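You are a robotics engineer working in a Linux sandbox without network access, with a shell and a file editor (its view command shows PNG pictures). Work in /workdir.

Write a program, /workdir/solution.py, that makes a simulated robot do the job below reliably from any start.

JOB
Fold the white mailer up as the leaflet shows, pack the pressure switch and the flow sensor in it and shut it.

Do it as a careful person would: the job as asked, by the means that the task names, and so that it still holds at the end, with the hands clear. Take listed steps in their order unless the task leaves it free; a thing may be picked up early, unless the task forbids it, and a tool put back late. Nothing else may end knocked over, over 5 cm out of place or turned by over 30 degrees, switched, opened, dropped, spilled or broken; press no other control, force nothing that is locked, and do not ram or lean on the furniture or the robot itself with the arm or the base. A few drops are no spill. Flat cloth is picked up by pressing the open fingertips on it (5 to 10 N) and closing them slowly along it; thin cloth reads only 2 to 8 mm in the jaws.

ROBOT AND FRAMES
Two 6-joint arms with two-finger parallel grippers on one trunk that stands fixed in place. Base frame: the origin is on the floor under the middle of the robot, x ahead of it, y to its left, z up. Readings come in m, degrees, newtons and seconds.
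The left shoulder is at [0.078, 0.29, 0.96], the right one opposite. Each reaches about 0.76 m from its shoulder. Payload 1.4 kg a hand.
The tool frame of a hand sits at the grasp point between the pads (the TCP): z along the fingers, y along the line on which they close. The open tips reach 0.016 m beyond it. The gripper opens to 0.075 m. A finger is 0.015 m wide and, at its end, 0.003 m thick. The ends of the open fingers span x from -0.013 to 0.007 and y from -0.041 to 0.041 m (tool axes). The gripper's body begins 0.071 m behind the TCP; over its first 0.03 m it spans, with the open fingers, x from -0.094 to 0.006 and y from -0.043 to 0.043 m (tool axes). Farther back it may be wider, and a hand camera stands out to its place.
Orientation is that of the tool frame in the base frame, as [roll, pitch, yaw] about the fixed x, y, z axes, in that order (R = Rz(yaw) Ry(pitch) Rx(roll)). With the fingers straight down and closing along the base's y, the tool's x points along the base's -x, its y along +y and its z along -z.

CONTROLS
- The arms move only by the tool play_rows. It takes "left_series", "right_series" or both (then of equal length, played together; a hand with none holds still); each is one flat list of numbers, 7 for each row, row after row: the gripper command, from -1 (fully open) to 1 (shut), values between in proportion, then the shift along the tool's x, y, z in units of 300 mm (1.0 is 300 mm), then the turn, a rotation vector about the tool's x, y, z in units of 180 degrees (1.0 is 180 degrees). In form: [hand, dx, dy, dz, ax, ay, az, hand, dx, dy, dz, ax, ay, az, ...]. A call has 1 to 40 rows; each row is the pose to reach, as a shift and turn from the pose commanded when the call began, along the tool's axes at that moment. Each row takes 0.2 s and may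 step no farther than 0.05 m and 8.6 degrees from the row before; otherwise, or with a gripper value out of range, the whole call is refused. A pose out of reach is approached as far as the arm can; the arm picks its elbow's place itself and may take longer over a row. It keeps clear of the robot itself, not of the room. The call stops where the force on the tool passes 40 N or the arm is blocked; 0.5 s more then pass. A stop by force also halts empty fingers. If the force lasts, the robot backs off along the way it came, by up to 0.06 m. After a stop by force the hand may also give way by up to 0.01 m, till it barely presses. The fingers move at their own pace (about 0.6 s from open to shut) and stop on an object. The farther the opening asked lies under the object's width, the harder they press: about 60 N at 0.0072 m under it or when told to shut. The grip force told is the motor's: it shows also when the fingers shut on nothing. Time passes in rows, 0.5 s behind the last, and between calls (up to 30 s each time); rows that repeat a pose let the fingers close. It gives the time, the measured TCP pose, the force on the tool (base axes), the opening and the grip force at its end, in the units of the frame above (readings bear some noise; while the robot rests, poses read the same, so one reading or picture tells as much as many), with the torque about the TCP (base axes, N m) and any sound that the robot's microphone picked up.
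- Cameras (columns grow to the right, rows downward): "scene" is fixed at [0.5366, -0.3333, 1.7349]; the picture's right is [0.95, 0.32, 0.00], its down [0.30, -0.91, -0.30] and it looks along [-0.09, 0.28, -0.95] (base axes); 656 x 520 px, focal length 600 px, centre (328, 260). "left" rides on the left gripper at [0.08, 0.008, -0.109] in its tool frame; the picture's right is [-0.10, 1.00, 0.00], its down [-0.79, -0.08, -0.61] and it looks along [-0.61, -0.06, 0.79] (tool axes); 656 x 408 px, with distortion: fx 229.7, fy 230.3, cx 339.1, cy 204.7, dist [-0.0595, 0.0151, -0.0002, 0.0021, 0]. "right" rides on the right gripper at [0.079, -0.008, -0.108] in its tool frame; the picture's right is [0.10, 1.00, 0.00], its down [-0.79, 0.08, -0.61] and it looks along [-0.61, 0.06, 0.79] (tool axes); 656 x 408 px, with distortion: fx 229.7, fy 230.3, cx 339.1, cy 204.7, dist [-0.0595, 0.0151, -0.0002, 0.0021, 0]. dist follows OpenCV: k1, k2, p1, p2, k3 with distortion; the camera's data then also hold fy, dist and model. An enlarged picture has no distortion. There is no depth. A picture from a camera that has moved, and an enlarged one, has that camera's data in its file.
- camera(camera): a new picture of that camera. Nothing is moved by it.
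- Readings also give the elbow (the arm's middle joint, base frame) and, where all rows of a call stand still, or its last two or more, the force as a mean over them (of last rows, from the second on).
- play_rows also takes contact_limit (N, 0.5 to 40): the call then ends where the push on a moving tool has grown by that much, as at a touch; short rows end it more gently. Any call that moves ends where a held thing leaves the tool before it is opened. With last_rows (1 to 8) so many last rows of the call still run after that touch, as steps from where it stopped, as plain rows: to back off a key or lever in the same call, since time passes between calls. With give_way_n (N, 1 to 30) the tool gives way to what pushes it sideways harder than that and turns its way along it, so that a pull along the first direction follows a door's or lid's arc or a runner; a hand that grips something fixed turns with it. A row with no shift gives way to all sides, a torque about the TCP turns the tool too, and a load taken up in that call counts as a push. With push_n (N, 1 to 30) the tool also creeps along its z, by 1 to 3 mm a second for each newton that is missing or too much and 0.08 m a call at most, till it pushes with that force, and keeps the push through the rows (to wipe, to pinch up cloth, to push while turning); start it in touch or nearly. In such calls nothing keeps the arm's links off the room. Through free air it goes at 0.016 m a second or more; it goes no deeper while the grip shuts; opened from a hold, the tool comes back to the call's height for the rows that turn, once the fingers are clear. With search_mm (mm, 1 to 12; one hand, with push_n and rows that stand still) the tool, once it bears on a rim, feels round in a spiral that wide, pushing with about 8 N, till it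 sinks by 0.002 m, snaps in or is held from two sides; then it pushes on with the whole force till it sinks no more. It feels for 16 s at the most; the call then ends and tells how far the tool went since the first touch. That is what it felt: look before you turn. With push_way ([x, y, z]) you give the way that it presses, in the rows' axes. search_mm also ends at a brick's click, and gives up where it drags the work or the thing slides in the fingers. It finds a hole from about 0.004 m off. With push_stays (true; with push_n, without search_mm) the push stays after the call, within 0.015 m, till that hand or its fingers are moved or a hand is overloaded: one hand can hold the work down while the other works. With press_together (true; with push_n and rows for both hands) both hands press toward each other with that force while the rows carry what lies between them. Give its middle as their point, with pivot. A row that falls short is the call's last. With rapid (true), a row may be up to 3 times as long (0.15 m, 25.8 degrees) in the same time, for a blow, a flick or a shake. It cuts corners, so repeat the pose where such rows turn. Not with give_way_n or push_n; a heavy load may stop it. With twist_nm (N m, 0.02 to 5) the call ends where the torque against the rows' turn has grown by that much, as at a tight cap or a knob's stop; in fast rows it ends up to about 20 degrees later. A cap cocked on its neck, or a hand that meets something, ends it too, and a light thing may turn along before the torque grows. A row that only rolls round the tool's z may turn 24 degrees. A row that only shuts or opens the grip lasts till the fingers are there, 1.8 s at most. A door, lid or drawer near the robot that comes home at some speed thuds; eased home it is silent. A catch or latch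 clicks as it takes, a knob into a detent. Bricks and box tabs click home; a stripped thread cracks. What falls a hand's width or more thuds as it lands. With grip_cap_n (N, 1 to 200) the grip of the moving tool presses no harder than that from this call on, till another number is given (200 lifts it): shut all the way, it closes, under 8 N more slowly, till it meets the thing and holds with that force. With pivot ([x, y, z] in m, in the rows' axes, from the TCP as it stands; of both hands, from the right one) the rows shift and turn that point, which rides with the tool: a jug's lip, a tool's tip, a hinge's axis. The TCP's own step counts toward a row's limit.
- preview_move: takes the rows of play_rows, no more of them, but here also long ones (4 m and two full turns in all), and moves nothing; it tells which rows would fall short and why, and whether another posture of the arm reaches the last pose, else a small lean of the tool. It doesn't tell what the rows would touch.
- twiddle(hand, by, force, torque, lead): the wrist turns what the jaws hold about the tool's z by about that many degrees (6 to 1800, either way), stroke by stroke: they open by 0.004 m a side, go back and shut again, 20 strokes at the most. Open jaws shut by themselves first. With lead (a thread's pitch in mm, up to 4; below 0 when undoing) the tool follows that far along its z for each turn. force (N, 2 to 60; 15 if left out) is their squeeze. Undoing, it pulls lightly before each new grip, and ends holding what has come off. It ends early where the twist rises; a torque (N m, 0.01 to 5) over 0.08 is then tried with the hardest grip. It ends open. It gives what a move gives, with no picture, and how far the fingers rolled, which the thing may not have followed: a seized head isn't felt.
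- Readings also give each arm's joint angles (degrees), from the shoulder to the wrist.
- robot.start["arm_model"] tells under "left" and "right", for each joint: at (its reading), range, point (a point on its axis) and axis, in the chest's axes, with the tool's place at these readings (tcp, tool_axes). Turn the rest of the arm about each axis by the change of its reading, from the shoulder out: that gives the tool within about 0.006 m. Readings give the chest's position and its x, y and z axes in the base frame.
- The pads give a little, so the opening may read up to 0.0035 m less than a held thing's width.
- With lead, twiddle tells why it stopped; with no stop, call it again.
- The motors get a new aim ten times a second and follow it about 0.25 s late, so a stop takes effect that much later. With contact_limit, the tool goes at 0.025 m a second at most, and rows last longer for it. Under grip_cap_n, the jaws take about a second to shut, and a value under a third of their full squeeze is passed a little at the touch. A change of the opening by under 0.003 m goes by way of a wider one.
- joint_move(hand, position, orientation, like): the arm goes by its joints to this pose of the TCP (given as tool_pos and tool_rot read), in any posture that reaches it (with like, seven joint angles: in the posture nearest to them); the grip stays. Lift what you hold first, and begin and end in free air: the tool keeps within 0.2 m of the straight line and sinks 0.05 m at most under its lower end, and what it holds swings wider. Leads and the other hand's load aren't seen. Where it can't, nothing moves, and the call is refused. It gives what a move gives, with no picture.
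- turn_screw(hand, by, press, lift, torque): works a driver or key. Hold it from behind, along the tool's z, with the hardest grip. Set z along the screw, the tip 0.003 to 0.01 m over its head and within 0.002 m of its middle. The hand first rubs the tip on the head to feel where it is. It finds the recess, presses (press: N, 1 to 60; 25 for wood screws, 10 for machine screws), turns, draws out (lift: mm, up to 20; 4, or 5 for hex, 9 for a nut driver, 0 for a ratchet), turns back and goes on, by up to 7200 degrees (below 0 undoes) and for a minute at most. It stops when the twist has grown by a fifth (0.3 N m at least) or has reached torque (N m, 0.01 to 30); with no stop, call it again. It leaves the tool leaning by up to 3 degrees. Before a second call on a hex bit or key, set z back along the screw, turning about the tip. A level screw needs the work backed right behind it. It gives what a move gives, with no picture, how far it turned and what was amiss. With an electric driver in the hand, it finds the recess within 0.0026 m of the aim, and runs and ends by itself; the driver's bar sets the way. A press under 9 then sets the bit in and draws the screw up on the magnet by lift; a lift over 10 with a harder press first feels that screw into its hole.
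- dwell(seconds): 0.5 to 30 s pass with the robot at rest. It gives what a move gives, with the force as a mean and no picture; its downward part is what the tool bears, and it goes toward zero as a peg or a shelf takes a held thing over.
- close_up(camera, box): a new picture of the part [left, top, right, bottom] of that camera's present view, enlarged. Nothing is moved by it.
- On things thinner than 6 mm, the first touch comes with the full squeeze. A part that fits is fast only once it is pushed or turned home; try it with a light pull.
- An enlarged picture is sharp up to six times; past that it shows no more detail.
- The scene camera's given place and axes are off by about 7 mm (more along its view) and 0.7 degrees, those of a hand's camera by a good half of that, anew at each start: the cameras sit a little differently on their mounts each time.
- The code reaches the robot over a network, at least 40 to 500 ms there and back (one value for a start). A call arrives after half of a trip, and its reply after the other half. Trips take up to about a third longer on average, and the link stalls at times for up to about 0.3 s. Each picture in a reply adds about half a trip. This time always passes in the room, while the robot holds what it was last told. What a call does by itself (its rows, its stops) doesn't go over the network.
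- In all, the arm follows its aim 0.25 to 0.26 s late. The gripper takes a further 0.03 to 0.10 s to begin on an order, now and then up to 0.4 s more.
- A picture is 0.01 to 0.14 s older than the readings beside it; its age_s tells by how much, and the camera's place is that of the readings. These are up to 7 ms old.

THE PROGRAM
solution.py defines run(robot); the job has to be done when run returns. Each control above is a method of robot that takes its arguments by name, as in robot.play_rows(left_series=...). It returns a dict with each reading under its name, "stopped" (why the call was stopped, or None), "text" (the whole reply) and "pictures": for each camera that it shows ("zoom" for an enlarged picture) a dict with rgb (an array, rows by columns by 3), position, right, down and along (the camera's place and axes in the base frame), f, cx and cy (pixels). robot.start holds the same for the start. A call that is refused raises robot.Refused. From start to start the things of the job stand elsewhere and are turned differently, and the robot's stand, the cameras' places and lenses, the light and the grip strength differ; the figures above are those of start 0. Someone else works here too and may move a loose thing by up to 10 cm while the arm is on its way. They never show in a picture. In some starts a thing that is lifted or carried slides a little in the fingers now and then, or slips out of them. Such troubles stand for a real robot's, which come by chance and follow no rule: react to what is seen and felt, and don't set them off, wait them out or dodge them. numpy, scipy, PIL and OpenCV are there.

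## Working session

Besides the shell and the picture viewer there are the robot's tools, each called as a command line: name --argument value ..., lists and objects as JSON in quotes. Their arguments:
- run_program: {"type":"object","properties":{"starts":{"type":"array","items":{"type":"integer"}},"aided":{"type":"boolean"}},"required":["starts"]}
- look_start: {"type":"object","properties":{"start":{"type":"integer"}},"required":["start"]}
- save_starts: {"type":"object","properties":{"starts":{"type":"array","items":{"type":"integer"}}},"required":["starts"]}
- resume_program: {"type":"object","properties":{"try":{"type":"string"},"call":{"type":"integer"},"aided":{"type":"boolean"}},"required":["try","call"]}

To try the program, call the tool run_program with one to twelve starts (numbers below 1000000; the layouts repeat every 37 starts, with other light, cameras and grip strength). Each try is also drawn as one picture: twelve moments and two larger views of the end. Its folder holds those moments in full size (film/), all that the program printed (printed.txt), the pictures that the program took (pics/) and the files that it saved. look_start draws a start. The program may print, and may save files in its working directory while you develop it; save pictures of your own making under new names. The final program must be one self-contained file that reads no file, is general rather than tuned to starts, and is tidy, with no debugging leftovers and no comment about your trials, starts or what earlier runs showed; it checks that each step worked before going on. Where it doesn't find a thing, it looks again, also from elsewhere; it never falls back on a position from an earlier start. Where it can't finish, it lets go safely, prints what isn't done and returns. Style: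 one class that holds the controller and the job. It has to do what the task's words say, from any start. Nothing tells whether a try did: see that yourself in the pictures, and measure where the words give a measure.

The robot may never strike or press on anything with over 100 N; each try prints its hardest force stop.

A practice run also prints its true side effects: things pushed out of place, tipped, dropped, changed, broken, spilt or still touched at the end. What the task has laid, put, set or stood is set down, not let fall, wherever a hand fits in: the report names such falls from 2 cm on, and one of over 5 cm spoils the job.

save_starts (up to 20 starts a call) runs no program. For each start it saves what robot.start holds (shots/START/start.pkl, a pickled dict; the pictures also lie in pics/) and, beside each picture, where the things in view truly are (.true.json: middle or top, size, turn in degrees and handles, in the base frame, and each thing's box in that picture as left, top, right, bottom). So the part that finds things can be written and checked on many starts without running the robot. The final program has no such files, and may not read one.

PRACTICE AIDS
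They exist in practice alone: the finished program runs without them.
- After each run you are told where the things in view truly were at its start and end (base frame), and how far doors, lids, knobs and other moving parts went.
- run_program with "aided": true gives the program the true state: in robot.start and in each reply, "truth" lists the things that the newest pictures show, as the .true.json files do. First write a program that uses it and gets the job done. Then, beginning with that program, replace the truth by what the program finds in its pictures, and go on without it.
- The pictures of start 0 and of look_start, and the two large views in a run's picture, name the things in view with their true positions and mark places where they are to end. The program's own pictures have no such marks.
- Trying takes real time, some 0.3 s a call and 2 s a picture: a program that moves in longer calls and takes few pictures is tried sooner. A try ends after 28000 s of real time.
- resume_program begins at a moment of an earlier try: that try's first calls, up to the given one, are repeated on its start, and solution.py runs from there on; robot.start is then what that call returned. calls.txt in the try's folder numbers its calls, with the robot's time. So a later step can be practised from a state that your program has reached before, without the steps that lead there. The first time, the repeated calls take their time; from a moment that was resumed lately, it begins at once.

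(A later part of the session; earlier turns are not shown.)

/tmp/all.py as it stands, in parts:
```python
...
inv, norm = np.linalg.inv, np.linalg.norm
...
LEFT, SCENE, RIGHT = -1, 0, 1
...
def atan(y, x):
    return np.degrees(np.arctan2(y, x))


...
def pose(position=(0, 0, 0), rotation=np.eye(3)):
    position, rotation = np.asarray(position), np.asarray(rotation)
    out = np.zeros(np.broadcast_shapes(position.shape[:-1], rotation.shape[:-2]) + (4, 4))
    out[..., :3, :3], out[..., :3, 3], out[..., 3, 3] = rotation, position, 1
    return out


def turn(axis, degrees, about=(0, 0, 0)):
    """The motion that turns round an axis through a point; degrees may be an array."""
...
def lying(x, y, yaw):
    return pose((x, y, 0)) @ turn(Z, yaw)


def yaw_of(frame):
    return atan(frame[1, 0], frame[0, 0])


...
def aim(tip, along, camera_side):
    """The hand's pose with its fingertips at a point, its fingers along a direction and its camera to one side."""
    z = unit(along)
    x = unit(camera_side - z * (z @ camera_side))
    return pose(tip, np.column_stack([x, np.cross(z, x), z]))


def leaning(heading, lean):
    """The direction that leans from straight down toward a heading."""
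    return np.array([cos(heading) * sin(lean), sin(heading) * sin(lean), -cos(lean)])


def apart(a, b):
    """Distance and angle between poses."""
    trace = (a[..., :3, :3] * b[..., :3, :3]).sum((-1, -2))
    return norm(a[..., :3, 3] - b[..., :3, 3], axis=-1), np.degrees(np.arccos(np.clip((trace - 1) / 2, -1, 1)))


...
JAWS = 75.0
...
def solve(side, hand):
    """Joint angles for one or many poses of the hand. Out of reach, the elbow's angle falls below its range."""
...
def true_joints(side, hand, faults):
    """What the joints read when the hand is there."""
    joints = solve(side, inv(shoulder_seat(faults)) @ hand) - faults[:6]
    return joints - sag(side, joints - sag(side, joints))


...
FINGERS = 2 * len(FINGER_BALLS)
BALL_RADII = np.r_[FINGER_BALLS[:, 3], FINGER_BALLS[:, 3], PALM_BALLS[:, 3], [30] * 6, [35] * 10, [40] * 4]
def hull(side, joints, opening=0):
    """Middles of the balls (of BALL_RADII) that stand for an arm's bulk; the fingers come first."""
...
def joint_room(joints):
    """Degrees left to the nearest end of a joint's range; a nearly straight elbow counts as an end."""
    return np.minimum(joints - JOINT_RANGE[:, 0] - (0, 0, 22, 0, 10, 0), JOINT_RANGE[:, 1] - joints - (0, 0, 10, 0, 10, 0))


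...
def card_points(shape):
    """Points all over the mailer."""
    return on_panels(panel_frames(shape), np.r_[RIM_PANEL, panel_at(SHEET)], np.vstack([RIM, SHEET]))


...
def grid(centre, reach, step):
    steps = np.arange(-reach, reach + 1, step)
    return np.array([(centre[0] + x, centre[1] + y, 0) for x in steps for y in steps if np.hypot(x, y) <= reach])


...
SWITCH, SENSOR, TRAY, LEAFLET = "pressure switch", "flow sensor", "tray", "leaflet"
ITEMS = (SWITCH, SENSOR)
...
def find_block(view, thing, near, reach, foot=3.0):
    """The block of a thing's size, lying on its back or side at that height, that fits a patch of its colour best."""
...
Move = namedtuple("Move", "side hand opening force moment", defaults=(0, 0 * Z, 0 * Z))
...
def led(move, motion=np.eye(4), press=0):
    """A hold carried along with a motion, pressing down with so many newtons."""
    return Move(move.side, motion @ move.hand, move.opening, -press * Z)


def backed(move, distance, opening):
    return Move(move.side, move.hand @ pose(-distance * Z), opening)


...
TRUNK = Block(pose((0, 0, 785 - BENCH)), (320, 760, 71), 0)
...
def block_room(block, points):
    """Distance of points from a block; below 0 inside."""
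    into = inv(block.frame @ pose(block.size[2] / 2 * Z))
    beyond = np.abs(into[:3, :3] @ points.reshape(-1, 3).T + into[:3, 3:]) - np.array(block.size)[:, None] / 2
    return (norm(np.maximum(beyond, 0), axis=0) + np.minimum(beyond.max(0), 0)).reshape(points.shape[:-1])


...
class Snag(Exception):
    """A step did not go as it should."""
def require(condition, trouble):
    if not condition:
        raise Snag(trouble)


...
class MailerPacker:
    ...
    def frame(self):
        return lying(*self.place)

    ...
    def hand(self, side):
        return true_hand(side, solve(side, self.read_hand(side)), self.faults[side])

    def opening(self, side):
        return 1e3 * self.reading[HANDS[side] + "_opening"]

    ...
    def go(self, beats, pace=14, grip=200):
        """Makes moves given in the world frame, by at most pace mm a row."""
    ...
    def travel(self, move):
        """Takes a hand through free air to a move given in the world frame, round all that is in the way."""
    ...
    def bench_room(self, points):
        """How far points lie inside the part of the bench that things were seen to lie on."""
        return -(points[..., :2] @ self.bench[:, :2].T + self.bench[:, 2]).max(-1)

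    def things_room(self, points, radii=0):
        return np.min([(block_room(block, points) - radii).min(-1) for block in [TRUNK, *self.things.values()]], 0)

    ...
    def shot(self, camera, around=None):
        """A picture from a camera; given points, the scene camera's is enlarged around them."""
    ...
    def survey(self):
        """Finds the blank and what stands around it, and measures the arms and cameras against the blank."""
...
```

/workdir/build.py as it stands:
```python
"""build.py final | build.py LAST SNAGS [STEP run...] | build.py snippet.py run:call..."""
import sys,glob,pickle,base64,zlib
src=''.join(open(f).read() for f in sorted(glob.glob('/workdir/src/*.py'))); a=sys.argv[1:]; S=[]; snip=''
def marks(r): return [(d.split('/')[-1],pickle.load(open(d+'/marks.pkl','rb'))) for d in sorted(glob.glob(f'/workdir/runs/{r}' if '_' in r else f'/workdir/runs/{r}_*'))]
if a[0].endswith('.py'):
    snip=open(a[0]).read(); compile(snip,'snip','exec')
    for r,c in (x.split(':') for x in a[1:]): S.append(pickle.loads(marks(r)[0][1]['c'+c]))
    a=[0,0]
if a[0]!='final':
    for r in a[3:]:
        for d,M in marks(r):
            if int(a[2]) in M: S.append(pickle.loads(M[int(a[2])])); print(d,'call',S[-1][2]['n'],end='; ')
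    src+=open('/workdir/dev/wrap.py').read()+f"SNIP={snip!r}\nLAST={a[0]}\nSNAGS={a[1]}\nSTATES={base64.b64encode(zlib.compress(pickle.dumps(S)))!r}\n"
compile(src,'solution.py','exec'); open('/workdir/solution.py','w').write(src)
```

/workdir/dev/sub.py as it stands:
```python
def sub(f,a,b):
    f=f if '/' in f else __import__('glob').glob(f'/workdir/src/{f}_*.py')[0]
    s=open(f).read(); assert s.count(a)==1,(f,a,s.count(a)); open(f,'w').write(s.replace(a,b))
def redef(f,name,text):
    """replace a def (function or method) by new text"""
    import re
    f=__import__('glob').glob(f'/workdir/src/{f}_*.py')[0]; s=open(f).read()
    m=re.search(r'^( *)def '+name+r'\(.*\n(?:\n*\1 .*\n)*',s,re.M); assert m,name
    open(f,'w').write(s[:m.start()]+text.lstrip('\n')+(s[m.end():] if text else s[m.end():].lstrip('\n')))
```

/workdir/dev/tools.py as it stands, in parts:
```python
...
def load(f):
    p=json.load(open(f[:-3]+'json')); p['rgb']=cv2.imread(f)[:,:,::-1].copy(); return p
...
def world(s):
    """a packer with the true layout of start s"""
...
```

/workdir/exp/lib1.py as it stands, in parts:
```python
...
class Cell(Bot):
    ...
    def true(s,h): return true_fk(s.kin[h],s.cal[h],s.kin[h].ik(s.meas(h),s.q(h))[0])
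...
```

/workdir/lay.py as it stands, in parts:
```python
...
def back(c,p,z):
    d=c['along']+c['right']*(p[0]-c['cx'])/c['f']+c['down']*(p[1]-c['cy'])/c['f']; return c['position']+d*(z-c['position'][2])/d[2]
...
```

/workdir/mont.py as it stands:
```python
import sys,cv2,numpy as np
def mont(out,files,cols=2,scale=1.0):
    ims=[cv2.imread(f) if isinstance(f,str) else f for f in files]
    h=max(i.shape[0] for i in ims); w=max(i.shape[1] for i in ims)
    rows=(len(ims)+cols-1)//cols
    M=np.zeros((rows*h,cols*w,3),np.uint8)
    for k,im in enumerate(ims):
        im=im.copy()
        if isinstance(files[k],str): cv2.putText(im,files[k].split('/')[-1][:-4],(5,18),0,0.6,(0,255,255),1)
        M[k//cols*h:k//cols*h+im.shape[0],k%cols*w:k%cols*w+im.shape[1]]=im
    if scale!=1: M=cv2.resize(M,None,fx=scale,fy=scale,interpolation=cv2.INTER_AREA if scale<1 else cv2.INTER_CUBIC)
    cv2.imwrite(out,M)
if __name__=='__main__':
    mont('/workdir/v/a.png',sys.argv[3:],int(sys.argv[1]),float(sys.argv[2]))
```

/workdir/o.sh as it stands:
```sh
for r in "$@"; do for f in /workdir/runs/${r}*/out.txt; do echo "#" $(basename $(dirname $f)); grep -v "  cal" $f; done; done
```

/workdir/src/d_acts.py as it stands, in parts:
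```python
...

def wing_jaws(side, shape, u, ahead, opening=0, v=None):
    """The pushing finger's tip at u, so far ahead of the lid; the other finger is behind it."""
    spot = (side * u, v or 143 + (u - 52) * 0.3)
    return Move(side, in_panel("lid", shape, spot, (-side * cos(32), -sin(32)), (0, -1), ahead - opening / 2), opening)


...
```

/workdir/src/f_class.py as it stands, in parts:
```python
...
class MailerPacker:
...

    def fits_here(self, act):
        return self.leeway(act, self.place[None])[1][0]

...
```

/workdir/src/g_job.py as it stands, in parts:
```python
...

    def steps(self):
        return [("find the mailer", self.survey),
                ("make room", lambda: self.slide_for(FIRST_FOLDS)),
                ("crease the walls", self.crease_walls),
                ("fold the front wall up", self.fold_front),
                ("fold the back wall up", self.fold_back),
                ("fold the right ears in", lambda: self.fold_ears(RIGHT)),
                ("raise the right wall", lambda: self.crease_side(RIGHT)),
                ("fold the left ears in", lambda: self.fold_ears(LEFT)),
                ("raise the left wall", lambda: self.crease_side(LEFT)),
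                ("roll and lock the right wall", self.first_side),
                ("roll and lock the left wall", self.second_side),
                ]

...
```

```bash
cd /workdir && cat > /tmp/s1.py <<'E'
exec(open('/workdir/dev/tools.py').read())
G=np.array(list(itertools.product((0,90,180,270),range(-30,31,5),range(-10,51,5),range(-15,16,5),(0,-6,-12,-18))),float)
G=G[(G[:,0]%180==0)|((G[:,1]==0)&(G[:,3]==0)&(G[:,4]==0))]
H0=turn(Z,G[:,1])@turn(X,G[:,3])@turn(Y,-G[:,2])@aim(0*Z,-Z,-X)
H0=turn(Z,G[:,0])@pose(np.c_[10*H0[:,0,2]+G[:,4],10*H0[:,1,2],6+0.25*abs(G[:,3])])@H0
cost=(abs(G[:,1])/12)**2+(abs(G[:,3])/8)**2+((G[:,2]-np.clip(G[:,2],25,40))/15)**2+(G[:,4]/14)**2+7*(G[:,0]%180>0)
for s in range(37):
    p=world(s); t=''
    for k in ITEMS:
        B=p.things[k]; H=B.frame@H0; side=RIGHT
        q=true_joints(side,H,np.zeros(15)); b=hull(side,solve(side,H),50); lee=np.min([joint_room(q).min(1)/6,(b[:,FINGERS:,2]-BALL_RADII[FINGERS:]).min(1)/12,((block_room(p.things['leaflet'],b)-BALL_RADII).min(1)-4)/10],0)
        ok=np.flatnonzero(lee>0.4)
        if len(ok):
            i=ok[np.argmin(cost[ok])]
            if cost[i]>1.2: t+=' | %s way %d skew %d pitch %d roll %d off %d cost %.1f'%(k[-6:],*G[i],cost[i])
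        else: t+=' | none'
    if t: print(s,t)
E
python3 /tmp/s1.py; python3 - <<'E'
import pickle,json
d=pickle.load(open('/workdir/shots/14/start.pkl','rb'))
print([ (j.get('range')) for j in (d['arm_model']['right']['joints'] if 'joints' in d['arm_model']['right'] else [])] or d['arm_model']['right'])
for t in json.load(open('/workdir/shots/14/pics/000_scene.true.json'))['things']:
    if 'mailer' not in t['name'] or 'inside' in t['name']: print(t)
E
```

```text
8  | switch way 180 skew 10 pitch 50 roll 5 off 0 cost 1.5
10  | switch way 180 skew 15 pitch 50 roll 10 off -18 cost 5.2
12  | sensor way 0 skew 5 pitch 50 roll 10 off -18 cost 3.8
14  | sensor way 180 skew -15 pitch 50 roll -10 off -18 cost 5.2
16  | sensor way 180 skew -15 pitch 50 roll -15 off -6 cost 5.7
18  | switch way 270 skew 0 pitch 40 roll 0 off 0 cost 7.0
20  | switch way 0 skew -20 pitch 50 roll -10 off -12 cost 5.5
21  | switch way 270 skew 0 pitch 50 roll 0 off 0 cost 7.4
31  | sensor way 180 skew -15 pitch 50 roll -10 off -12 cost 4.3
35  | sensor way 0 skew 10 pitch 50 roll 10 off 0 cost 2.7
36  | switch way 180 skew 20 pitch 50 roll 15 off -12 cost 7.5
{'at': [-40.99, 23.55, 0.0, 82.39, 73.75, 90.54, -40.64], 'range': [[-148.0, 173.0], [-88.0, 118.0], [0.0, 0.0], [2.0, 175.0], [-88.0, 88.0], [2.0, 178.0], [-118.0, 118.0]], 'point': [[0.06, -0.3, -0.0409], [0.0751, -0.3131, 0.0], [0.0751, -0.3131, 0.0], [0.1547, -0.3823, 0.242], [0.345, -0.5476, 0.2325], [0.3751, -0.5738, 0.1587], [0.3452, -0.5483, 0.1232]], 'axis': [[0.0, 0.0, 1.0], [0.656, 0.7548, 0.0], [0.0, 0.0, 0.0], [0.656, 0.7548, 0.0], [0.656, 0.7548, 0.0], [-0.7548, 0.656, -0.0055], [-0.0021, -0.0107, -0.9999]], 'slides': [False, False, False, False, False, False, False], 'tcp': [0.3009, -0.5494, -0.0077], 'tool_axes': [[-1.0, 0.0061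, 0.002], [0.0061, 0.9999, -0.0107], [-0.0021, -0.0107, -0.9999]]}
{'name': 'pressure switch', 'centre': [0.685, -0.111, 0.754], 'size': [0.066, 0.032, 0.021], 'yaw': -123.0, 'tilt': 0, 'foot_top_z': [0.744, 0.765], 'box': [422, 277, 449, 315]}
{'name': 'white mailer inside', 'top': [0.369, 0.003, 0.743], 'size': [0.122, 0.076], 'yaw': -73.0}
{'name': 'flow sensor', 'centre': [0.755, -0.166, 0.754], 'size': [0.066, 0.028, 0.02], 'yaw': -133.0, 'tilt': 0, 'foot_top_z': [0.744, 0.764], 'box': [467, 300, 494, 334]}
```

```bash
cd /workdir && cat > /tmp/e.py <<'E'
exec(open('dev/sub.py').read())
sub('d','''def wing_jaws(''','''Grasp = namedtuple("Grasp", "hand lean spare awkward")


def all_grasps():
    """The hand's poses on an item, in the item's frame, from the handiest to the most awkward; and the spare opening they need."""
    leans = (*range(-10, 41, 7), 43, 47, 50)
    end, skew, lean, cant, short = np.array(list(itertools.product((0, 180), range(-35, 36, 5), leans, range(-15, 16, 5), (0, 6, 12, 18))), float).T
    hands = turn(Z, skew) @ turn(X, cant) @ turn(Y, -lean) @ aim(0 * Z, -Z, -X)
    tips = hands[:, :3, 2] * (10, 10, 0) + np.outer(-short, X) + np.outer(6 + np.abs(cant) / 4, Z)
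    awkward = (skew / 12) ** 2 + (cant / 8) ** 2 + ((lean - 32) / 20) ** 2 + short / 5
    return Grasp(*(column[np.argsort(awkward)] for column in (turn(Z, end) @ pose(tips) @ hands, lean, 26 + np.abs(skew) / 2, awkward)))


GRASPS = all_grasps()


def picking(hand, opening):
    """The right hand comes down on an item, takes it and lifts it; backward, this sets it down."""
    over = Move(RIGHT, pose(25 * Z) @ hand, opening)
    return [led(backed(over, 40, opening), pose(10 * Z)), over, Move(RIGHT, hand, opening)] + [Move(RIGHT, hand)] * 6 + [Move(RIGHT, pose(45 * Z) @ hand)]


def stowing(u, lean=32, width=32):
    """The right hand sets an item down in the mailer, lengthwise from front to back."""
    def jaws(height, opening=0, press=0):
        return Move(RIGHT, aim((u, 10, height), leaning(90, np.clip(lean, 30, 42)), -Y), opening, -press * Z)

    return [led(jaws(90), pose(-15 * Y)), jaws(70), jaws(18), jaws(9), jaws(9, 0, 2)] + [jaws(9, width + 10)] * 3 + [led(jaws(95, width + 10), pose(-5 * Y))]


def wing_jaws(''')
sub('f','''    def fits_here(''','''    def hand_leeway(self, hands, opening, item):
        """The right hand's leeway (1 is enough) at each of these poses on an item."""
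        least = joint_room(true_joints(RIGHT, hands, self.faults[RIGHT])).min(1) / 6
        alive = np.flatnonzero(least > 0)
        balls = hull(RIGHT, solve(RIGHT, hands[alive]), opening)
        rooms = [block_room(block, balls) for name, block in self.things.items() if name not in (item, TRAY)]
        rooms += [block_room(TRUNK, balls), cKDTree(card_points(self.shape)).query(balls, distance_upper_bound=70)[0]]
        below = np.minimum(balls[..., 2], block_room(self.things[TRAY], balls)) - BALL_RADII
        least[alive] = np.min([least[alive], (np.min(rooms, 0) - BALL_RADII).min(1) / 10, below[:, FINGERS:].min(1) / 8], 0)
        return least

    def fits_here(''')
sub('g','''    def steps(self):''','''    def spot(self, item, view, near, reach):
        """Notes where a view shows an item, if it does."""
        on_tray = block_room(self.things[TRAY], near * (1, 1, 0) + Z) < 0
        block = find_block(view, item, near, reach, 4.0 if on_tray else 1.0)
        if block:
            self.things[item] = block
        return block

    def grasp_for(self, item):
        leeway = self.hand_leeway(self.things[item].frame @ GRASPS.hand, 55, item)
        best = np.argmin(GRASPS.awkward + 30 * np.maximum(0.7 - leeway, 0) ** 2)
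        require(leeway[best] > 0, f"the {item} cannot be grasped where it lies")
        return Grasp(*(column[best] for column in GRASPS))

    def pick(self, item):
        """Looks at an item from just above, till it is found where it was thought to be, and lifts it."""
        for attempt in range(4):
            block, grasp = self.things[item], self.grasp_for(item)
            act = picking(block.frame @ grasp.hand, min(JAWS, block.size[1] + grasp.spare))
            if attempt and apart(act[0].hand, self.moves[RIGHT].hand)[0] < 25:
                self.go(act, grip=30)
                require(self.opening(RIGHT) > 14, f"the jaws missed the {item}")
                return grasp
            self.travel(act[0]._replace(opening=JAWS))
            require(self.spot(item, self.shot(RIGHT).view, block.frame[:3, 3], 130), f"the {item} is gone from its place")
        raise Snag(f"the {item} does not stay in its place")

    def lay_handy(self, item, grasp):
        """Lays a held item on the bench where it can be grasped well."""
        block = self.things.pop(item)
        spots = grid(block.frame[:3, 3], 340, 20)
        room = np.min([self.things_room(spots[:, None]), self.bench_room(spots) + 20, cKDTree(card_points(self.shape)).query(spots)[0]], 0)
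        frames = (pose(spots[room > min(60, room.max() - 5), None]) @ turn(Z, range(0, 360, 20))).reshape(-1, 4, 4)
        leeway = np.min([self.hand_leeway(frames @ hand, 60, item) for hand in (grasp.hand, GRASPS.hand[0])], 0)
        frame = frames[np.argmax(np.minimum(leeway, 2) - apart(frames, block.frame)[0] / 300)]
        self.things[item] = block._replace(frame=frame)
        act = picking(frame @ grasp.hand, min(JAWS, block.size[1] + grasp.spare))[::-1]
        self.travel(act[0])
        self.go(act[5:8] + act[7:], grip=30)

    def steps(self):''')
E
python3 /tmp/e.py; cat > x.py <<'E'
p.survey()
log=[]
real=p.spot
def tr(item):
    t=p.D['items'][item]; return p.D['W']@lying(t['centre'][0]*1e3,t['centre'][1]*1e3,t['yaw']),t
def spot(item,view,near,reach):
    b=real(item,view,near,reach); T,t=tr(item); log.append((item,(cv2.imencode('.png',view.rgb)[1],)+tuple(view)[2:],near,T))
    if b: E=inv(T)@b.frame; say('  spot',item[-6:],E[:2,3].round(),round((yaw_of(E)+90)%180-90),b.size,'%.1f'%b.misfit)
    else: say('  spot none',item)
    return b
p.spot=spot
for item in ITEMS:
    if item in p.things: E=inv(tr(item)[0])@p.things[item].frame; say('  scene',item[-6:],E[:2,3].round(),round((yaw_of(E)+90)%180-90))
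try:
  for item in sorted(ITEMS,key=lambda k:norm(p.things[k].frame[:2,3]-(60,-300))):
    try:
        g=p.pick(item); p.shot(RIGHT); T,t=tr(item); H=inv(T)@p.hand(RIGHT)
        say(p.D['n'],'picked',item[-6:],'awk %.1f lean %d spare %.1f o%.1f'%(g.awkward,g.lean,g.spare,p.opening(RIGHT)),'tilt',t['tilt'],'z',t['centre'][2],'tip',H[:3,3].round(),'skew %.0f'%((atan(H[1,1],H[0,1]))%180-90))
        p.lay_handy(item,g); p.spot(item,p.shot(RIGHT).view,p.things[item].frame[:3,3],100); say('   laid',p.things[item].frame[:2,3].round(),tr(item)[1]['tilt'])
    except Snag as e: say(p.D['n'],'SNAG',e)
finally: pickle.dump(log,open('spots.pkl','wb'))
E
python3 build.py x.py
```

```text
(no output)
```

run_program --starts '[21,14,36]' --aided true

```text
start 21: the program ran to its end; ended at 60 s after 25 calls; force stops 0; side effects: none; picture: runs/090_start21/film.png
truly, at the start (base frame, m): white mailer middle [0.272, 0.122, 0.741], turned -20.0 degrees; pressure switch middle [0.673, -0.011, 0.754], turned 109.0 degrees; white mailer inside top [0.273, 0.125, 0.743], turned -20.0 degrees; flow sensor middle [0.586, -0.033, 0.754], turned 99.0 degrees; white mailer back wall middle [0.3, 0.196, 0.741], turned to -0.0 degrees (shut 90.0, open 0.0); white mailer lid middle [0.327, 0.268, 0.741], turned to -0.0 degrees (shut 90.0, open 0.0); white mailer right lid wing middle [0.413, 0.237, 0.741], turned to 0.0 degrees (shut 90.0, open 0.0); white mailer right back ear middle [0.395, 0.159, 0.741], turned to 0.0 degrees (shut 90.0, open 0.0); white mailer left lid wing middle [0.241, 0.301, 0.741], turned to 0.0 degrees (shut 90.0, open 0.0); white mailer tuck flap middle [0.352, 0.337, 0.741], turned to -0.0 degrees (shut 90.0, open 0.0); white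 mailer left back ear middle [0.203, 0.23, 0.741], turned to 0.0 degrees (shut 90.0, open 0.0); white mailer right outer wall middle [0.376, 0.083, 0.741], turned to -0.0 degrees (shut 90.0, open 0.0); white mailer left outer wall middle [0.168, 0.16, 0.741], turned to -0.0 degrees (shut 90.0, open 0.0); white mailer right wall top middle [0.405, 0.072, 0.741], turned to -0.0 degrees (shut 90.0, open 0.0); white mailer left wall top middle [0.139, 0.171, 0.741], turned to -0.0 degrees (shut 90.0, open 0.0); white mailer front wall middle [0.244, 0.048, 0.741], turned to 0.0 degrees (shut 90.0, open 0.0)
truly, at the end (base frame, m): white mailer middle [0.272, 0.122, 0.741], turned -20.0 degrees; pressure switch middle [0.673, -0.011, 0.754], turned 109.0 degrees; white mailer inside top [0.273, 0.125, 0.743], turned -20.0 degrees; flow sensor middle [0.586, -0.033, 0.754], turned 99.0 degrees; white mailer front wall middle [0.244, 0.048, 0.741], turned to 0.0 degrees (shut 90.0, open 0.0); white mailer right front ear middle [0.341, 0.013, 0.741], turned to -0.0 degrees (shut 90.0, open 0.0); white mailer right outer wall middle [0.376, 0.083, 0.741], turned to -0.0 degrees (shut 90.0, open 0.0); white mailer right wall top middle [0.405, 0.072, 0.741], turned to -0.0 degrees (shut 90.0, open 0.0); white mailer back wall middle [0.3, 0.196, 0.741], turned to -0.0 degrees (shut 90.0, open 0.0); white mailer right back ear middle [0.395, 0.159, 0.741], turned to 0.0 degrees (shut 90.0, open 0.0); white mailer right inner wall middle [0.433, 0.062, 0.741], turned to -0.0 degrees (shut 90.0, open 0.0); white mailer left front ear middle [0.149, 0.085, 0.741], turned to -0.0 degrees (shut 90.0, open 0.0); white mailer left outer wall middle [0.168, 0.16, 0.741], turned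 to -0.0 degrees (shut 90.0, open 0.0); white mailer left back ear middle [0.203, 0.23, 0.741], turned to 0.0 degrees (shut 90.0, open 0.0); white mailer left wall top middle [0.139, 0.171, 0.741], turned to -0.0 degrees (shut 90.0, open 0.0); white mailer lid middle [0.327, 0.268, 0.741], turned to -0.0 degrees (shut 90.0, open 0.0)
truly, parts that move: white mailer back wall turns from 90 (shut) to 0 (open) degrees: -0 at the start, -0 to -0 on the way, -0 at the end; white mailer lid turns from 90 (shut) to 0 (open) degrees: -0 at the start, -0 to -0 on the way, -0 at the end; white mailer right lid wing turns from 90 (shut) to 0 (open) degrees: 0 at the start, 0 to 0 on the way, 0 at the end; white mailer right back ear turns from 90 (shut) to 0 (open) degrees: 0 at the start, 0 to 0 on the way, 0 at the end; white mailer left lid wing turns from 90 (shut) to 0 (open) degrees: 0 at the start, 0 to 0 on the way, 0 at the end; white mailer tuck flap turns from 90 (shut) to 0 (open) degrees: -0 at the start, -0 to -0 on the way, -0 at the end; white mailer left back ear turns from 90 (shut) to 0 (open) degrees: 0 at the start, 0 to 0 on the way, 0 at the end; white mailer right outer wall turns from 90 (shut) to 0 (open) degrees: -0 at the start, -0 to -0 on the way, -0 at the end

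start 14: the program ran to its end; ended at 98 s after 52 calls; force stops 0; side effects: pressure switch was let fall 3 cm into its place; picture: runs/090_start14/film.png
truly, at the start (base frame, m): white mailer middle [0.365, 0.002, 0.741], turned -73.0 degrees; pressure switch middle [0.685, -0.111, 0.754], turned -123.0 degrees; white mailer inside top [0.369, 0.003, 0.743], turned -73.0 degrees; flow sensor middle [0.755, -0.166, 0.754], turned -133.0 degrees; white mailer left front ear middle [0.26, 0.076, 0.741], turned to -0.0 degrees (shut 90.0, open 0.0); white mailer left outer wall middle [0.332, 0.108, 0.741], turned to -0.0 degrees (shut 90.0, open 0.0); white mailer left wall top middle [0.323, 0.137, 0.741], turned to -0.0 degrees (shut 90.0, open 0.0); white mailer left inner wall middle [0.314, 0.166, 0.741], turned to -0.0 degrees (shut 90.0, open 0.0); white mailer front wall middle [0.29, -0.022, 0.741], turned to 0.0 degrees (shut 90.0, open 0.0); white mailer left back ear middle [0.408, 0.123, 0.741], turned to 0.0 degrees (shut 90.0, open 0.0); white mailer back wall middle [0.441, 0.025, 0.741], turned to -0.0 degrees (shut 90.0, open 0.0); white mailer right front ear middle [0.322, -0.119, 0.741], turned to -0.0 degrees (shut 90.0, open 0.0); white mailer left lid wing middle [0.487, 0.136, 0.741], turned to 0.0 degrees (shut 90.0, open 0.0); white mailer right outer wall middle [0.398, -0.104, 0.741], turned to -0.0 degrees (shut 90.0, open 0.0); white mailer lid middle [0.514, 0.048, 0.741], turned to -0.0 degrees (shut 90.0, open 0.0); white mailer right back ear middle [0.47, -0.073, 0.741], turned to 0.0 degrees (shut 90.0, open 0.0)
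truly, at the end (base frame, m): white mailer middle [0.365, 0.002, 0.741], turned -73.0 degrees; pressure switch middle [0.594, -0.177, 0.75], turned -165.0 degrees; white mailer inside top [0.369, 0.003, 0.743], turned -73.0 degrees; flow sensor middle [0.757, -0.165, 0.754], turned -133.0 degrees; calibration tray middle [0.722, -0.136, 0.746], turned -127.0 degrees; white mailer right lid wing middle [0.542, -0.039, 0.741], turned to 0.0 degrees (shut 90.0, open 0.0); white mailer right back ear middle [0.47, -0.073, 0.741], turned to 0.0 degrees (shut 90.0, open 0.0); white mailer tuck flap middle [0.585, 0.07, 0.741], turned to -0.0 degrees (shut 90.0, open 0.0); white mailer left inner wall middle [0.314, 0.166, 0.741], turned to -0.0 degrees (shut 90.0, open 0.0); white mailer lid middle [0.514, 0.048, 0.741], turned to -0.0 degrees (shut 90.0, open 0.0); white mailer right inner wall middle [0.416, -0.162, 0.741], turned to -0.0 degrees (shut 90.0, open 0.0); white mailer right wall top middle [0.407, -0.134, 0.741], turned to -0.0 degrees (shut 90.0, open 0.0); white mailer left wall top middle [0.323, 0.137, 0.741], turned to -0.0 degrees (shut 90.0, open 0.0); white mailer right outer wall middle [0.398, -0.104, 0.741], turned to -0.0 degrees (shut 90.0, open 0.0); white mailer left outer wall middle [0.332, 0.108, 0.741], turned to -0.0 degrees (shut 90.0, open 0.0); white mailer back wall middle [0.441, 0.025, 0.741], turned to -0.0 degrees (shut 90.0, open 0.0)
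truly, parts that move: white mailer left front ear turns from 90 (shut) to 0 (open) degrees: -0 at the start, -0 to -0 on the way, -0 at the end; white mailer left outer wall turns from 90 (shut) to 0 (open) degrees: -0 at the start, -0 to -0 on the way, -0 at the end; white mailer left wall top turns from 90 (shut) to 0 (open) degrees: -0 at the start, -0 to -0 on the way, -0 at the end; white mailer left inner wall turns from 90 (shut) to 0 (open) degrees: -0 at the start, -0 to -0 on the way, -0 at the end; white mailer front wall turns from 90 (shut) to 0 (open) degrees: 0 at the start, 0 to 0 on the way, 0 at the end; white mailer left back ear turns from 90 (shut) to 0 (open) degrees: 0 at the start, 0 to 0 on the way, 0 at the end; white mailer back wall turns from 90 (shut) to 0 (open) degrees: -0 at the start, -0 to -0 on the way, -0 at the end; white mailer right front ear turns from 90 (shut) to 0 (open) degrees: -0 at the start, -0 to -0 on the way, -0 at the end

start 36: the program ran to its end; ended at 94 s after 43 calls; force stops 0; side effects: none; picture: runs/090_start36/film.png
truly, at the start (base frame, m): white mailer middle [0.337, 0.054, 0.741], turned -45.0 degrees; pressure switch middle [0.709, -0.084, 0.754], turned 133.0 degrees; white mailer inside top [0.339, 0.057, 0.743], turned -45.0 degrees; flow sensor middle [0.639, -0.14, 0.754], turned 123.0 degrees; white mailer left outer wall middle [0.258, 0.133, 0.741], turned to -0.0 degrees (shut 90.0, open 0.0); white mailer left back ear middle [0.319, 0.181, 0.741], turned to 0.0 degrees (shut 90.0, open 0.0); white mailer left wall top middle [0.236, 0.155, 0.741], turned to -0.0 degrees (shut 90.0, open 0.0); white mailer back wall middle [0.393, 0.11, 0.741], turned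 to -0.0 degrees (shut 90.0, open 0.0); white mailer left inner wall middle [0.215, 0.176, 0.741], turned to -0.0 degrees (shut 90.0, open 0.0); white mailer left front ear middle [0.209, 0.072, 0.741], turned to -0.0 degrees (shut 90.0, open 0.0); white mailer left lid wing middle [0.383, 0.23, 0.741], turned to 0.0 degrees (shut 90.0, open 0.0); white mailer front wall middle [0.281, -0.001, 0.741], turned to 0.0 degrees (shut 90.0, open 0.0); white mailer lid middle [0.447, 0.165, 0.741], turned to -0.0 degrees (shut 90.0, open 0.0); white mailer right back ear middle [0.464, 0.037, 0.741], turned to 0.0 degrees (shut 90.0, open 0.0); white mailer right outer wall middle [0.415, -0.024, 0.741], turned to -0.0 degrees (shut 90.0, open 0.0); white mailer right front ear middle [0.354, -0.073, 0.741], turned to -0.0 degrees (shut 90.0, open 0.0)
truly, at the end (base frame, m): white mailer middle [0.337, 0.054, 0.741], turned -45.0 degrees; pressure switch middle [0.709, -0.084, 0.754], turned 133.0 degrees; white mailer inside top [0.339, 0.057, 0.743], turned -45.0 degrees; flow sensor middle [0.639, -0.14, 0.754], turned 123.0 degrees; white mailer left lid wing middle [0.383, 0.23, 0.741], turned to 0.0 degrees (shut 90.0, open 0.0); white mailer left inner wall middle [0.215, 0.176, 0.741], turned to -0.0 degrees (shut 90.0, open 0.0); white mailer left back ear middle [0.319, 0.181, 0.741], turned to 0.0 degrees (shut 90.0, open 0.0); white mailer left wall top middle [0.236, 0.155, 0.741], turned to -0.0 degrees (shut 90.0, open 0.0); white mailer left outer wall middle [0.258, 0.133, 0.741], turned to -0.0 degrees (shut 90.0, open 0.0); white mailer lid middle [0.447, 0.165, 0.741], turned to -0.0 degrees (shut 90.0, open 0.0); white mailer tuck flap middle [0.499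, 0.217, 0.741], turned to -0.0 degrees (shut 90.0, open 0.0); white mailer back wall middle [0.393, 0.11, 0.741], turned to -0.0 degrees (shut 90.0, open 0.0); white mailer left front ear middle [0.209, 0.072, 0.741], turned to -0.0 degrees (shut 90.0, open 0.0); mailer leaflet middle [0.614, 0.404, 0.873], turned -60.0 degrees; white mailer right front ear middle [0.354, -0.073, 0.741], turned to -0.0 degrees (shut 90.0, open 0.0); white mailer front wall middle [0.281, -0.001, 0.741], turned to 0.0 degrees (shut 90.0, open 0.0)
truly, parts that move: white mailer left outer wall turns from 90 (shut) to 0 (open) degrees: -0 at the start, -0 to -0 on the way, -0 at the end; white mailer left back ear turns from 90 (shut) to 0 (open) degrees: 0 at the start, 0 to 0 on the way, 0 at the end; white mailer left wall top turns from 90 (shut) to 0 (open) degrees: -0 at the start, -0 to -0 on the way, -0 at the end; white mailer back wall turns from 90 (shut) to 0 (open) degrees: -0 at the start, -0 to -0 on the way, -0 at the end; white mailer left inner wall turns from 90 (shut) to 0 (open) degrees: -0 at the start, -0 to -0 on the way, -0 at the end; white mailer left front ear turns from 90 (shut) to 0 (open) degrees: -0 at the start, -0 to -0 on the way, -0 at the end; white mailer left lid wing turns from 90 (shut) to 0 (open) degrees: 0 at the start, 0 to 0 on the way, 0 at the end; white mailer front wall turns from 90 (shut) to 0 (open) degrees: 0 at the start, 0 to 0 on the way, 0 at the end
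```

```bash
cd /workdir && sh o.sh 090 091 092
```

```text
# 090_start14
41 survey: box(0, 0, 0, 0) back? LOOK 0.97/381
  scene switch [-4. -0.] -1
  scene sensor [ 3. -0.] 4
  spot switch [-12.   2.] 0 (56, 32, 21) 1.3
47 picked switch awk 0.7 lean 47 spare 28.5 o31.5 tilt 2 z 0.792 tip [-26.   7.  51.] skew 1
  spot switch [-9.  1.] 1 (56, 32, 21) 1.9
   laid [ 601. -175.] 0
  spot none flow sensor
52 SNAG the flow sensor is gone from its place
== end t=98 cpu=30
# 090_start21
   ! 17 left hand ou row 10 (row 10: the arm would meet the robot's body; short b
25 <module>: L(-112 257 191)+42-17+24 o0.0 F2 R(16 -4 127)-61+23-9 o0.0 F3 box(0, 0, 0, 0) SNAG a place is out of reach
== end t=59 cpu=19
# 090_start36
41 survey: box(0, 0, 0, 0) LOOK 0.93/363
  scene switch [-3.  2.] -2
Traceback (most recent call last):
  File "solution.py", line 1790, in run
    try: exec(SNIP,{**globals(),'p':p,'say':say}) if SNIP else p.do_job()
         ~~~~^^^^^^^^^^^^^^^^^^^^^^^^^^^^^^^^^^^^
  File "<string>", line 15, in <module>
  File "<string>", line 15, in <lambda>
KeyError: 'flow sensor'

== end t=91 cpu=31
# 091*
# 092*grep: /workdir/runs/091*/out.txt: No such file or directory
grep: /workdir/runs/092*/out.txt: No such file or directory
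```

```bash
cd /workdir && tail -8 runs/090_start14/calls.txt | cut -c1-200; cat > /tmp/s2.py <<'E'
exec(open('/workdir/dev/tools.py').read())
L=pickle.load(open('runs/090_start14/spots.pkl','rb'))
ims=[cv2.imdecode(l[1][0],1)[:,:,::-1].copy() for l in L]
ims.append(cv2.imread(sorted(glob.glob('runs/090_start36/pics/*zoom*.png'))[-1]))
mont('v/a.png',ims,2)
E
python3 /tmp/s2.py; sed -n '/^View/,/^def visible_edges/p' src/b_vis.py
```

```text
45 85.7 s camera
46 91.2 s play_rows
47 91.3 s camera
48 93.1 s play_rows
49 96.5 s play_rows
50 96.5 s camera
51 98.4 s play_rows
52 98.4 s camera
View = namedtuple("View", "rgb tone lens pose balls")
Edges = namedtuple("Edges", "panel flat run pixel across along polarity")
Sight = namedtuple("Sight", "shape views agreement count doubt information")


def camera_pose(picture):
    axes = np.column_stack([picture[key] for key in ("right", "down", "along")])
    return pose(1e3 * np.array(picture["position"]) - BENCH * Z, Rotation.from_matrix(axes).as_matrix())


def make_view(picture, camera, balls):
    """A picture with its camera's true pose and the balls (x, y, z, radius) of the arms that may hide things in it."""
    rgb = np.asarray(picture["rgb"], np.uint8)
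    tone = np.log(cv2.GaussianBlur(cv2.cvtColor(rgb.astype(np.float32), cv2.COLOR_RGB2GRAY), (0, 0), 0.8) + 20)
    lens = (picture["f"], picture.get("fy", picture["f"]), picture["cx"] - 0.5, picture["cy"] - 0.5, *picture.get("dist", [0] * 5))
    return View(rgb, tone, lens, camera, balls)


def pixels(view, points):
    """Where points show in a view; what is behind the camera falls far outside the picture."""
    fx, fy, cx, cy, k1, k2, p1, p2, k3 = view.lens
    local = carry(inv(view.pose), points)
    x, y = np.moveaxis(np.clip(local[..., :2] / np.maximum(local[..., 2:], 1), -3, 3), -1, 0)
    r = x * x + y * y
    gain = 1 + r * (k1 + r * (k2 + r * k3))
    seen = np.stack([fx * (x * gain + 2 * p1 * x * y + p2 * (r + 2 * x * x)) + cx,
                     fy * (y * gain + 2 * p2 * x * y + p1 * (r + 2 * y * y)) + cy], -1)
    return np.where(((local[..., 2] > 15) & (r < 5))[..., None], seen, -1e4)


def sample(image, at, outside=np.nan):
    return cv2.remap(image, at.astype(np.float32), None, cv2.INTER_LINEAR, borderValue=[outside] * 3)


def in_sight(view, points):
    """Which points lie in the picture and are not hidden by an arm."""
    at = pixels(view, points)
    rays, balls = points - view.pose[:3, 3], view.balls[:, :3] - view.pose[:3, 3]
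    depth = unit(rays) @ balls.T
    hidden = ((balls ** 2).sum(1) - depth ** 2 < (1.15 * view.balls[:, 3]) ** 2) & (depth > 0) & (depth < norm(rays, axis=-1)[..., None])
    return (at > 4).all(-1) & (at < np.array(view.tone.shape[::-1]) - 5).all(-1) & ~hidden.any(-1)


def visible_edges(view, shape):
```

View /workdir/v/a.png

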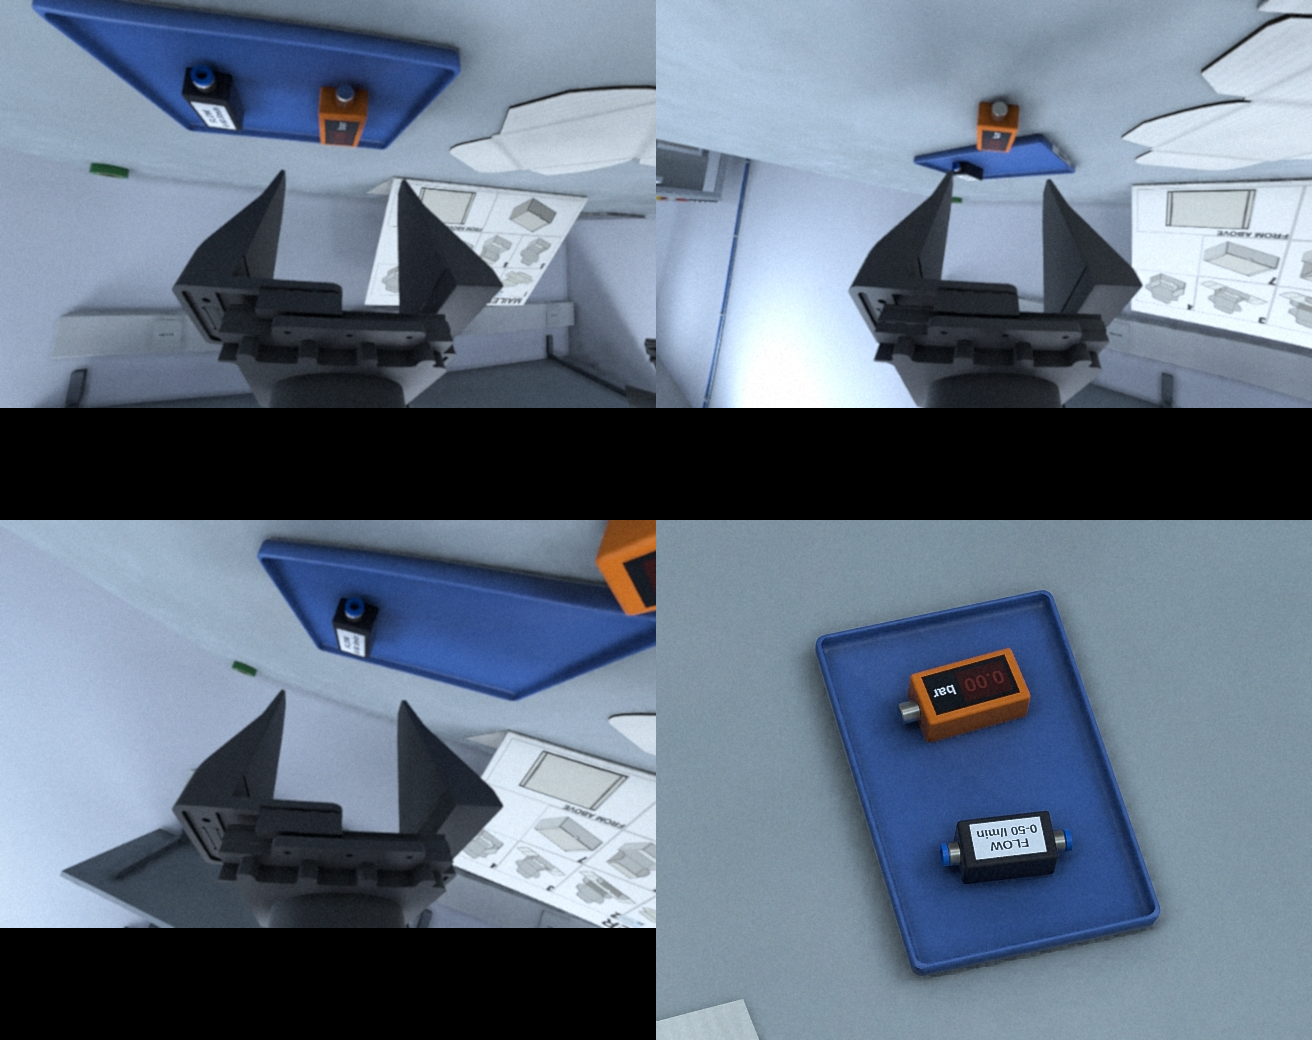

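```bash
cd /workdir && ls runs/090_start14/film runs/090_start14/pics | tr '\n' ' '; cat > /tmp/s2.py <<'E'
exec(open('/workdir/dev/tools.py').read())
im=cv2.imread(sorted(glob.glob('runs/090_start36/pics/*zoom*.png'))[-1])[:,:,::-1]
b=cv2.GaussianBlur(im,(0,0),1.5)
print([ (y,*b[y,350]) for y in range(282,380,5)])
E
python3 /tmp/s2.py | sed 's/np.uint8//g;s/[()]//g'; python3 mont.py 3 0.6 $(ls runs/090_start14/film/* | tail -4 | head -2) $(ls runs/090_start14/pics/*.png | tail -3 | head -1)
```

```text
runs/090_start14/film: 00_0s.png 01_4s.png 02_12s.png 03_20s.png 04_35s.png 05_42s.png 06_59s.png 07_68s.png 08_80s.png 09_86s.png 10_96s.png 11_98s.png  runs/090_start14/pics: 000_left.json 000_left.png 000_right.json 000_right.png 000_scene.json 000_scene.png 003_scene.json 003_scene.png 004_scene.json 004_scene.png 005_zoom.json 005_zoom.png 006_zoom.json 006_zoom.png 009_left.json 009_left.png 011_left.json 011_left.png 014_left.json 014_left.png 016_left.json 016_left.png 019_left.json 019_left.png 021_left.json 021_left.png 024_left.json 024_left.png 026_left.json 026_left.png 030_right.json 030_right.png 033_right.json 033_right.png 035_right.json 035_right.png 038_right.json 038_right.png 040_right.json 040_right.png 043_right.json 043_right.png 045_right.json 045_right.png 048_right.json 048_right.png 050_zoom.json 050_zoom.png 051_scene.json 051_scene.png 052_zoom.json 052_zoom.png 055_right.json 055_right.png 058_right.json 058_right.png 062_right.json 062_right.png 064_right.json 064_right.png [282, 48, 77, 137, 287, 47, 77, 135, 292, 44, 73, 127, 297, 36, 46, 62, 302, 183, 204, 224, 307, 178, 200, 219, 312, 139, 157, 174, 317, 180, 202, 222, 322, 156, 175, 191, 327, 143, 161, 178, 332, 189, 212, 232, 337, 68, 78, 89, 342, 32, 37, 46, 347, 13, 19, 32, 352, 11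, 18, 31, 357, 9, 17, 32, 362, 21, 38, 68, 367, 30, 53, 92, 372, 37, 62, 110, 377, 39, 66, 118]
```

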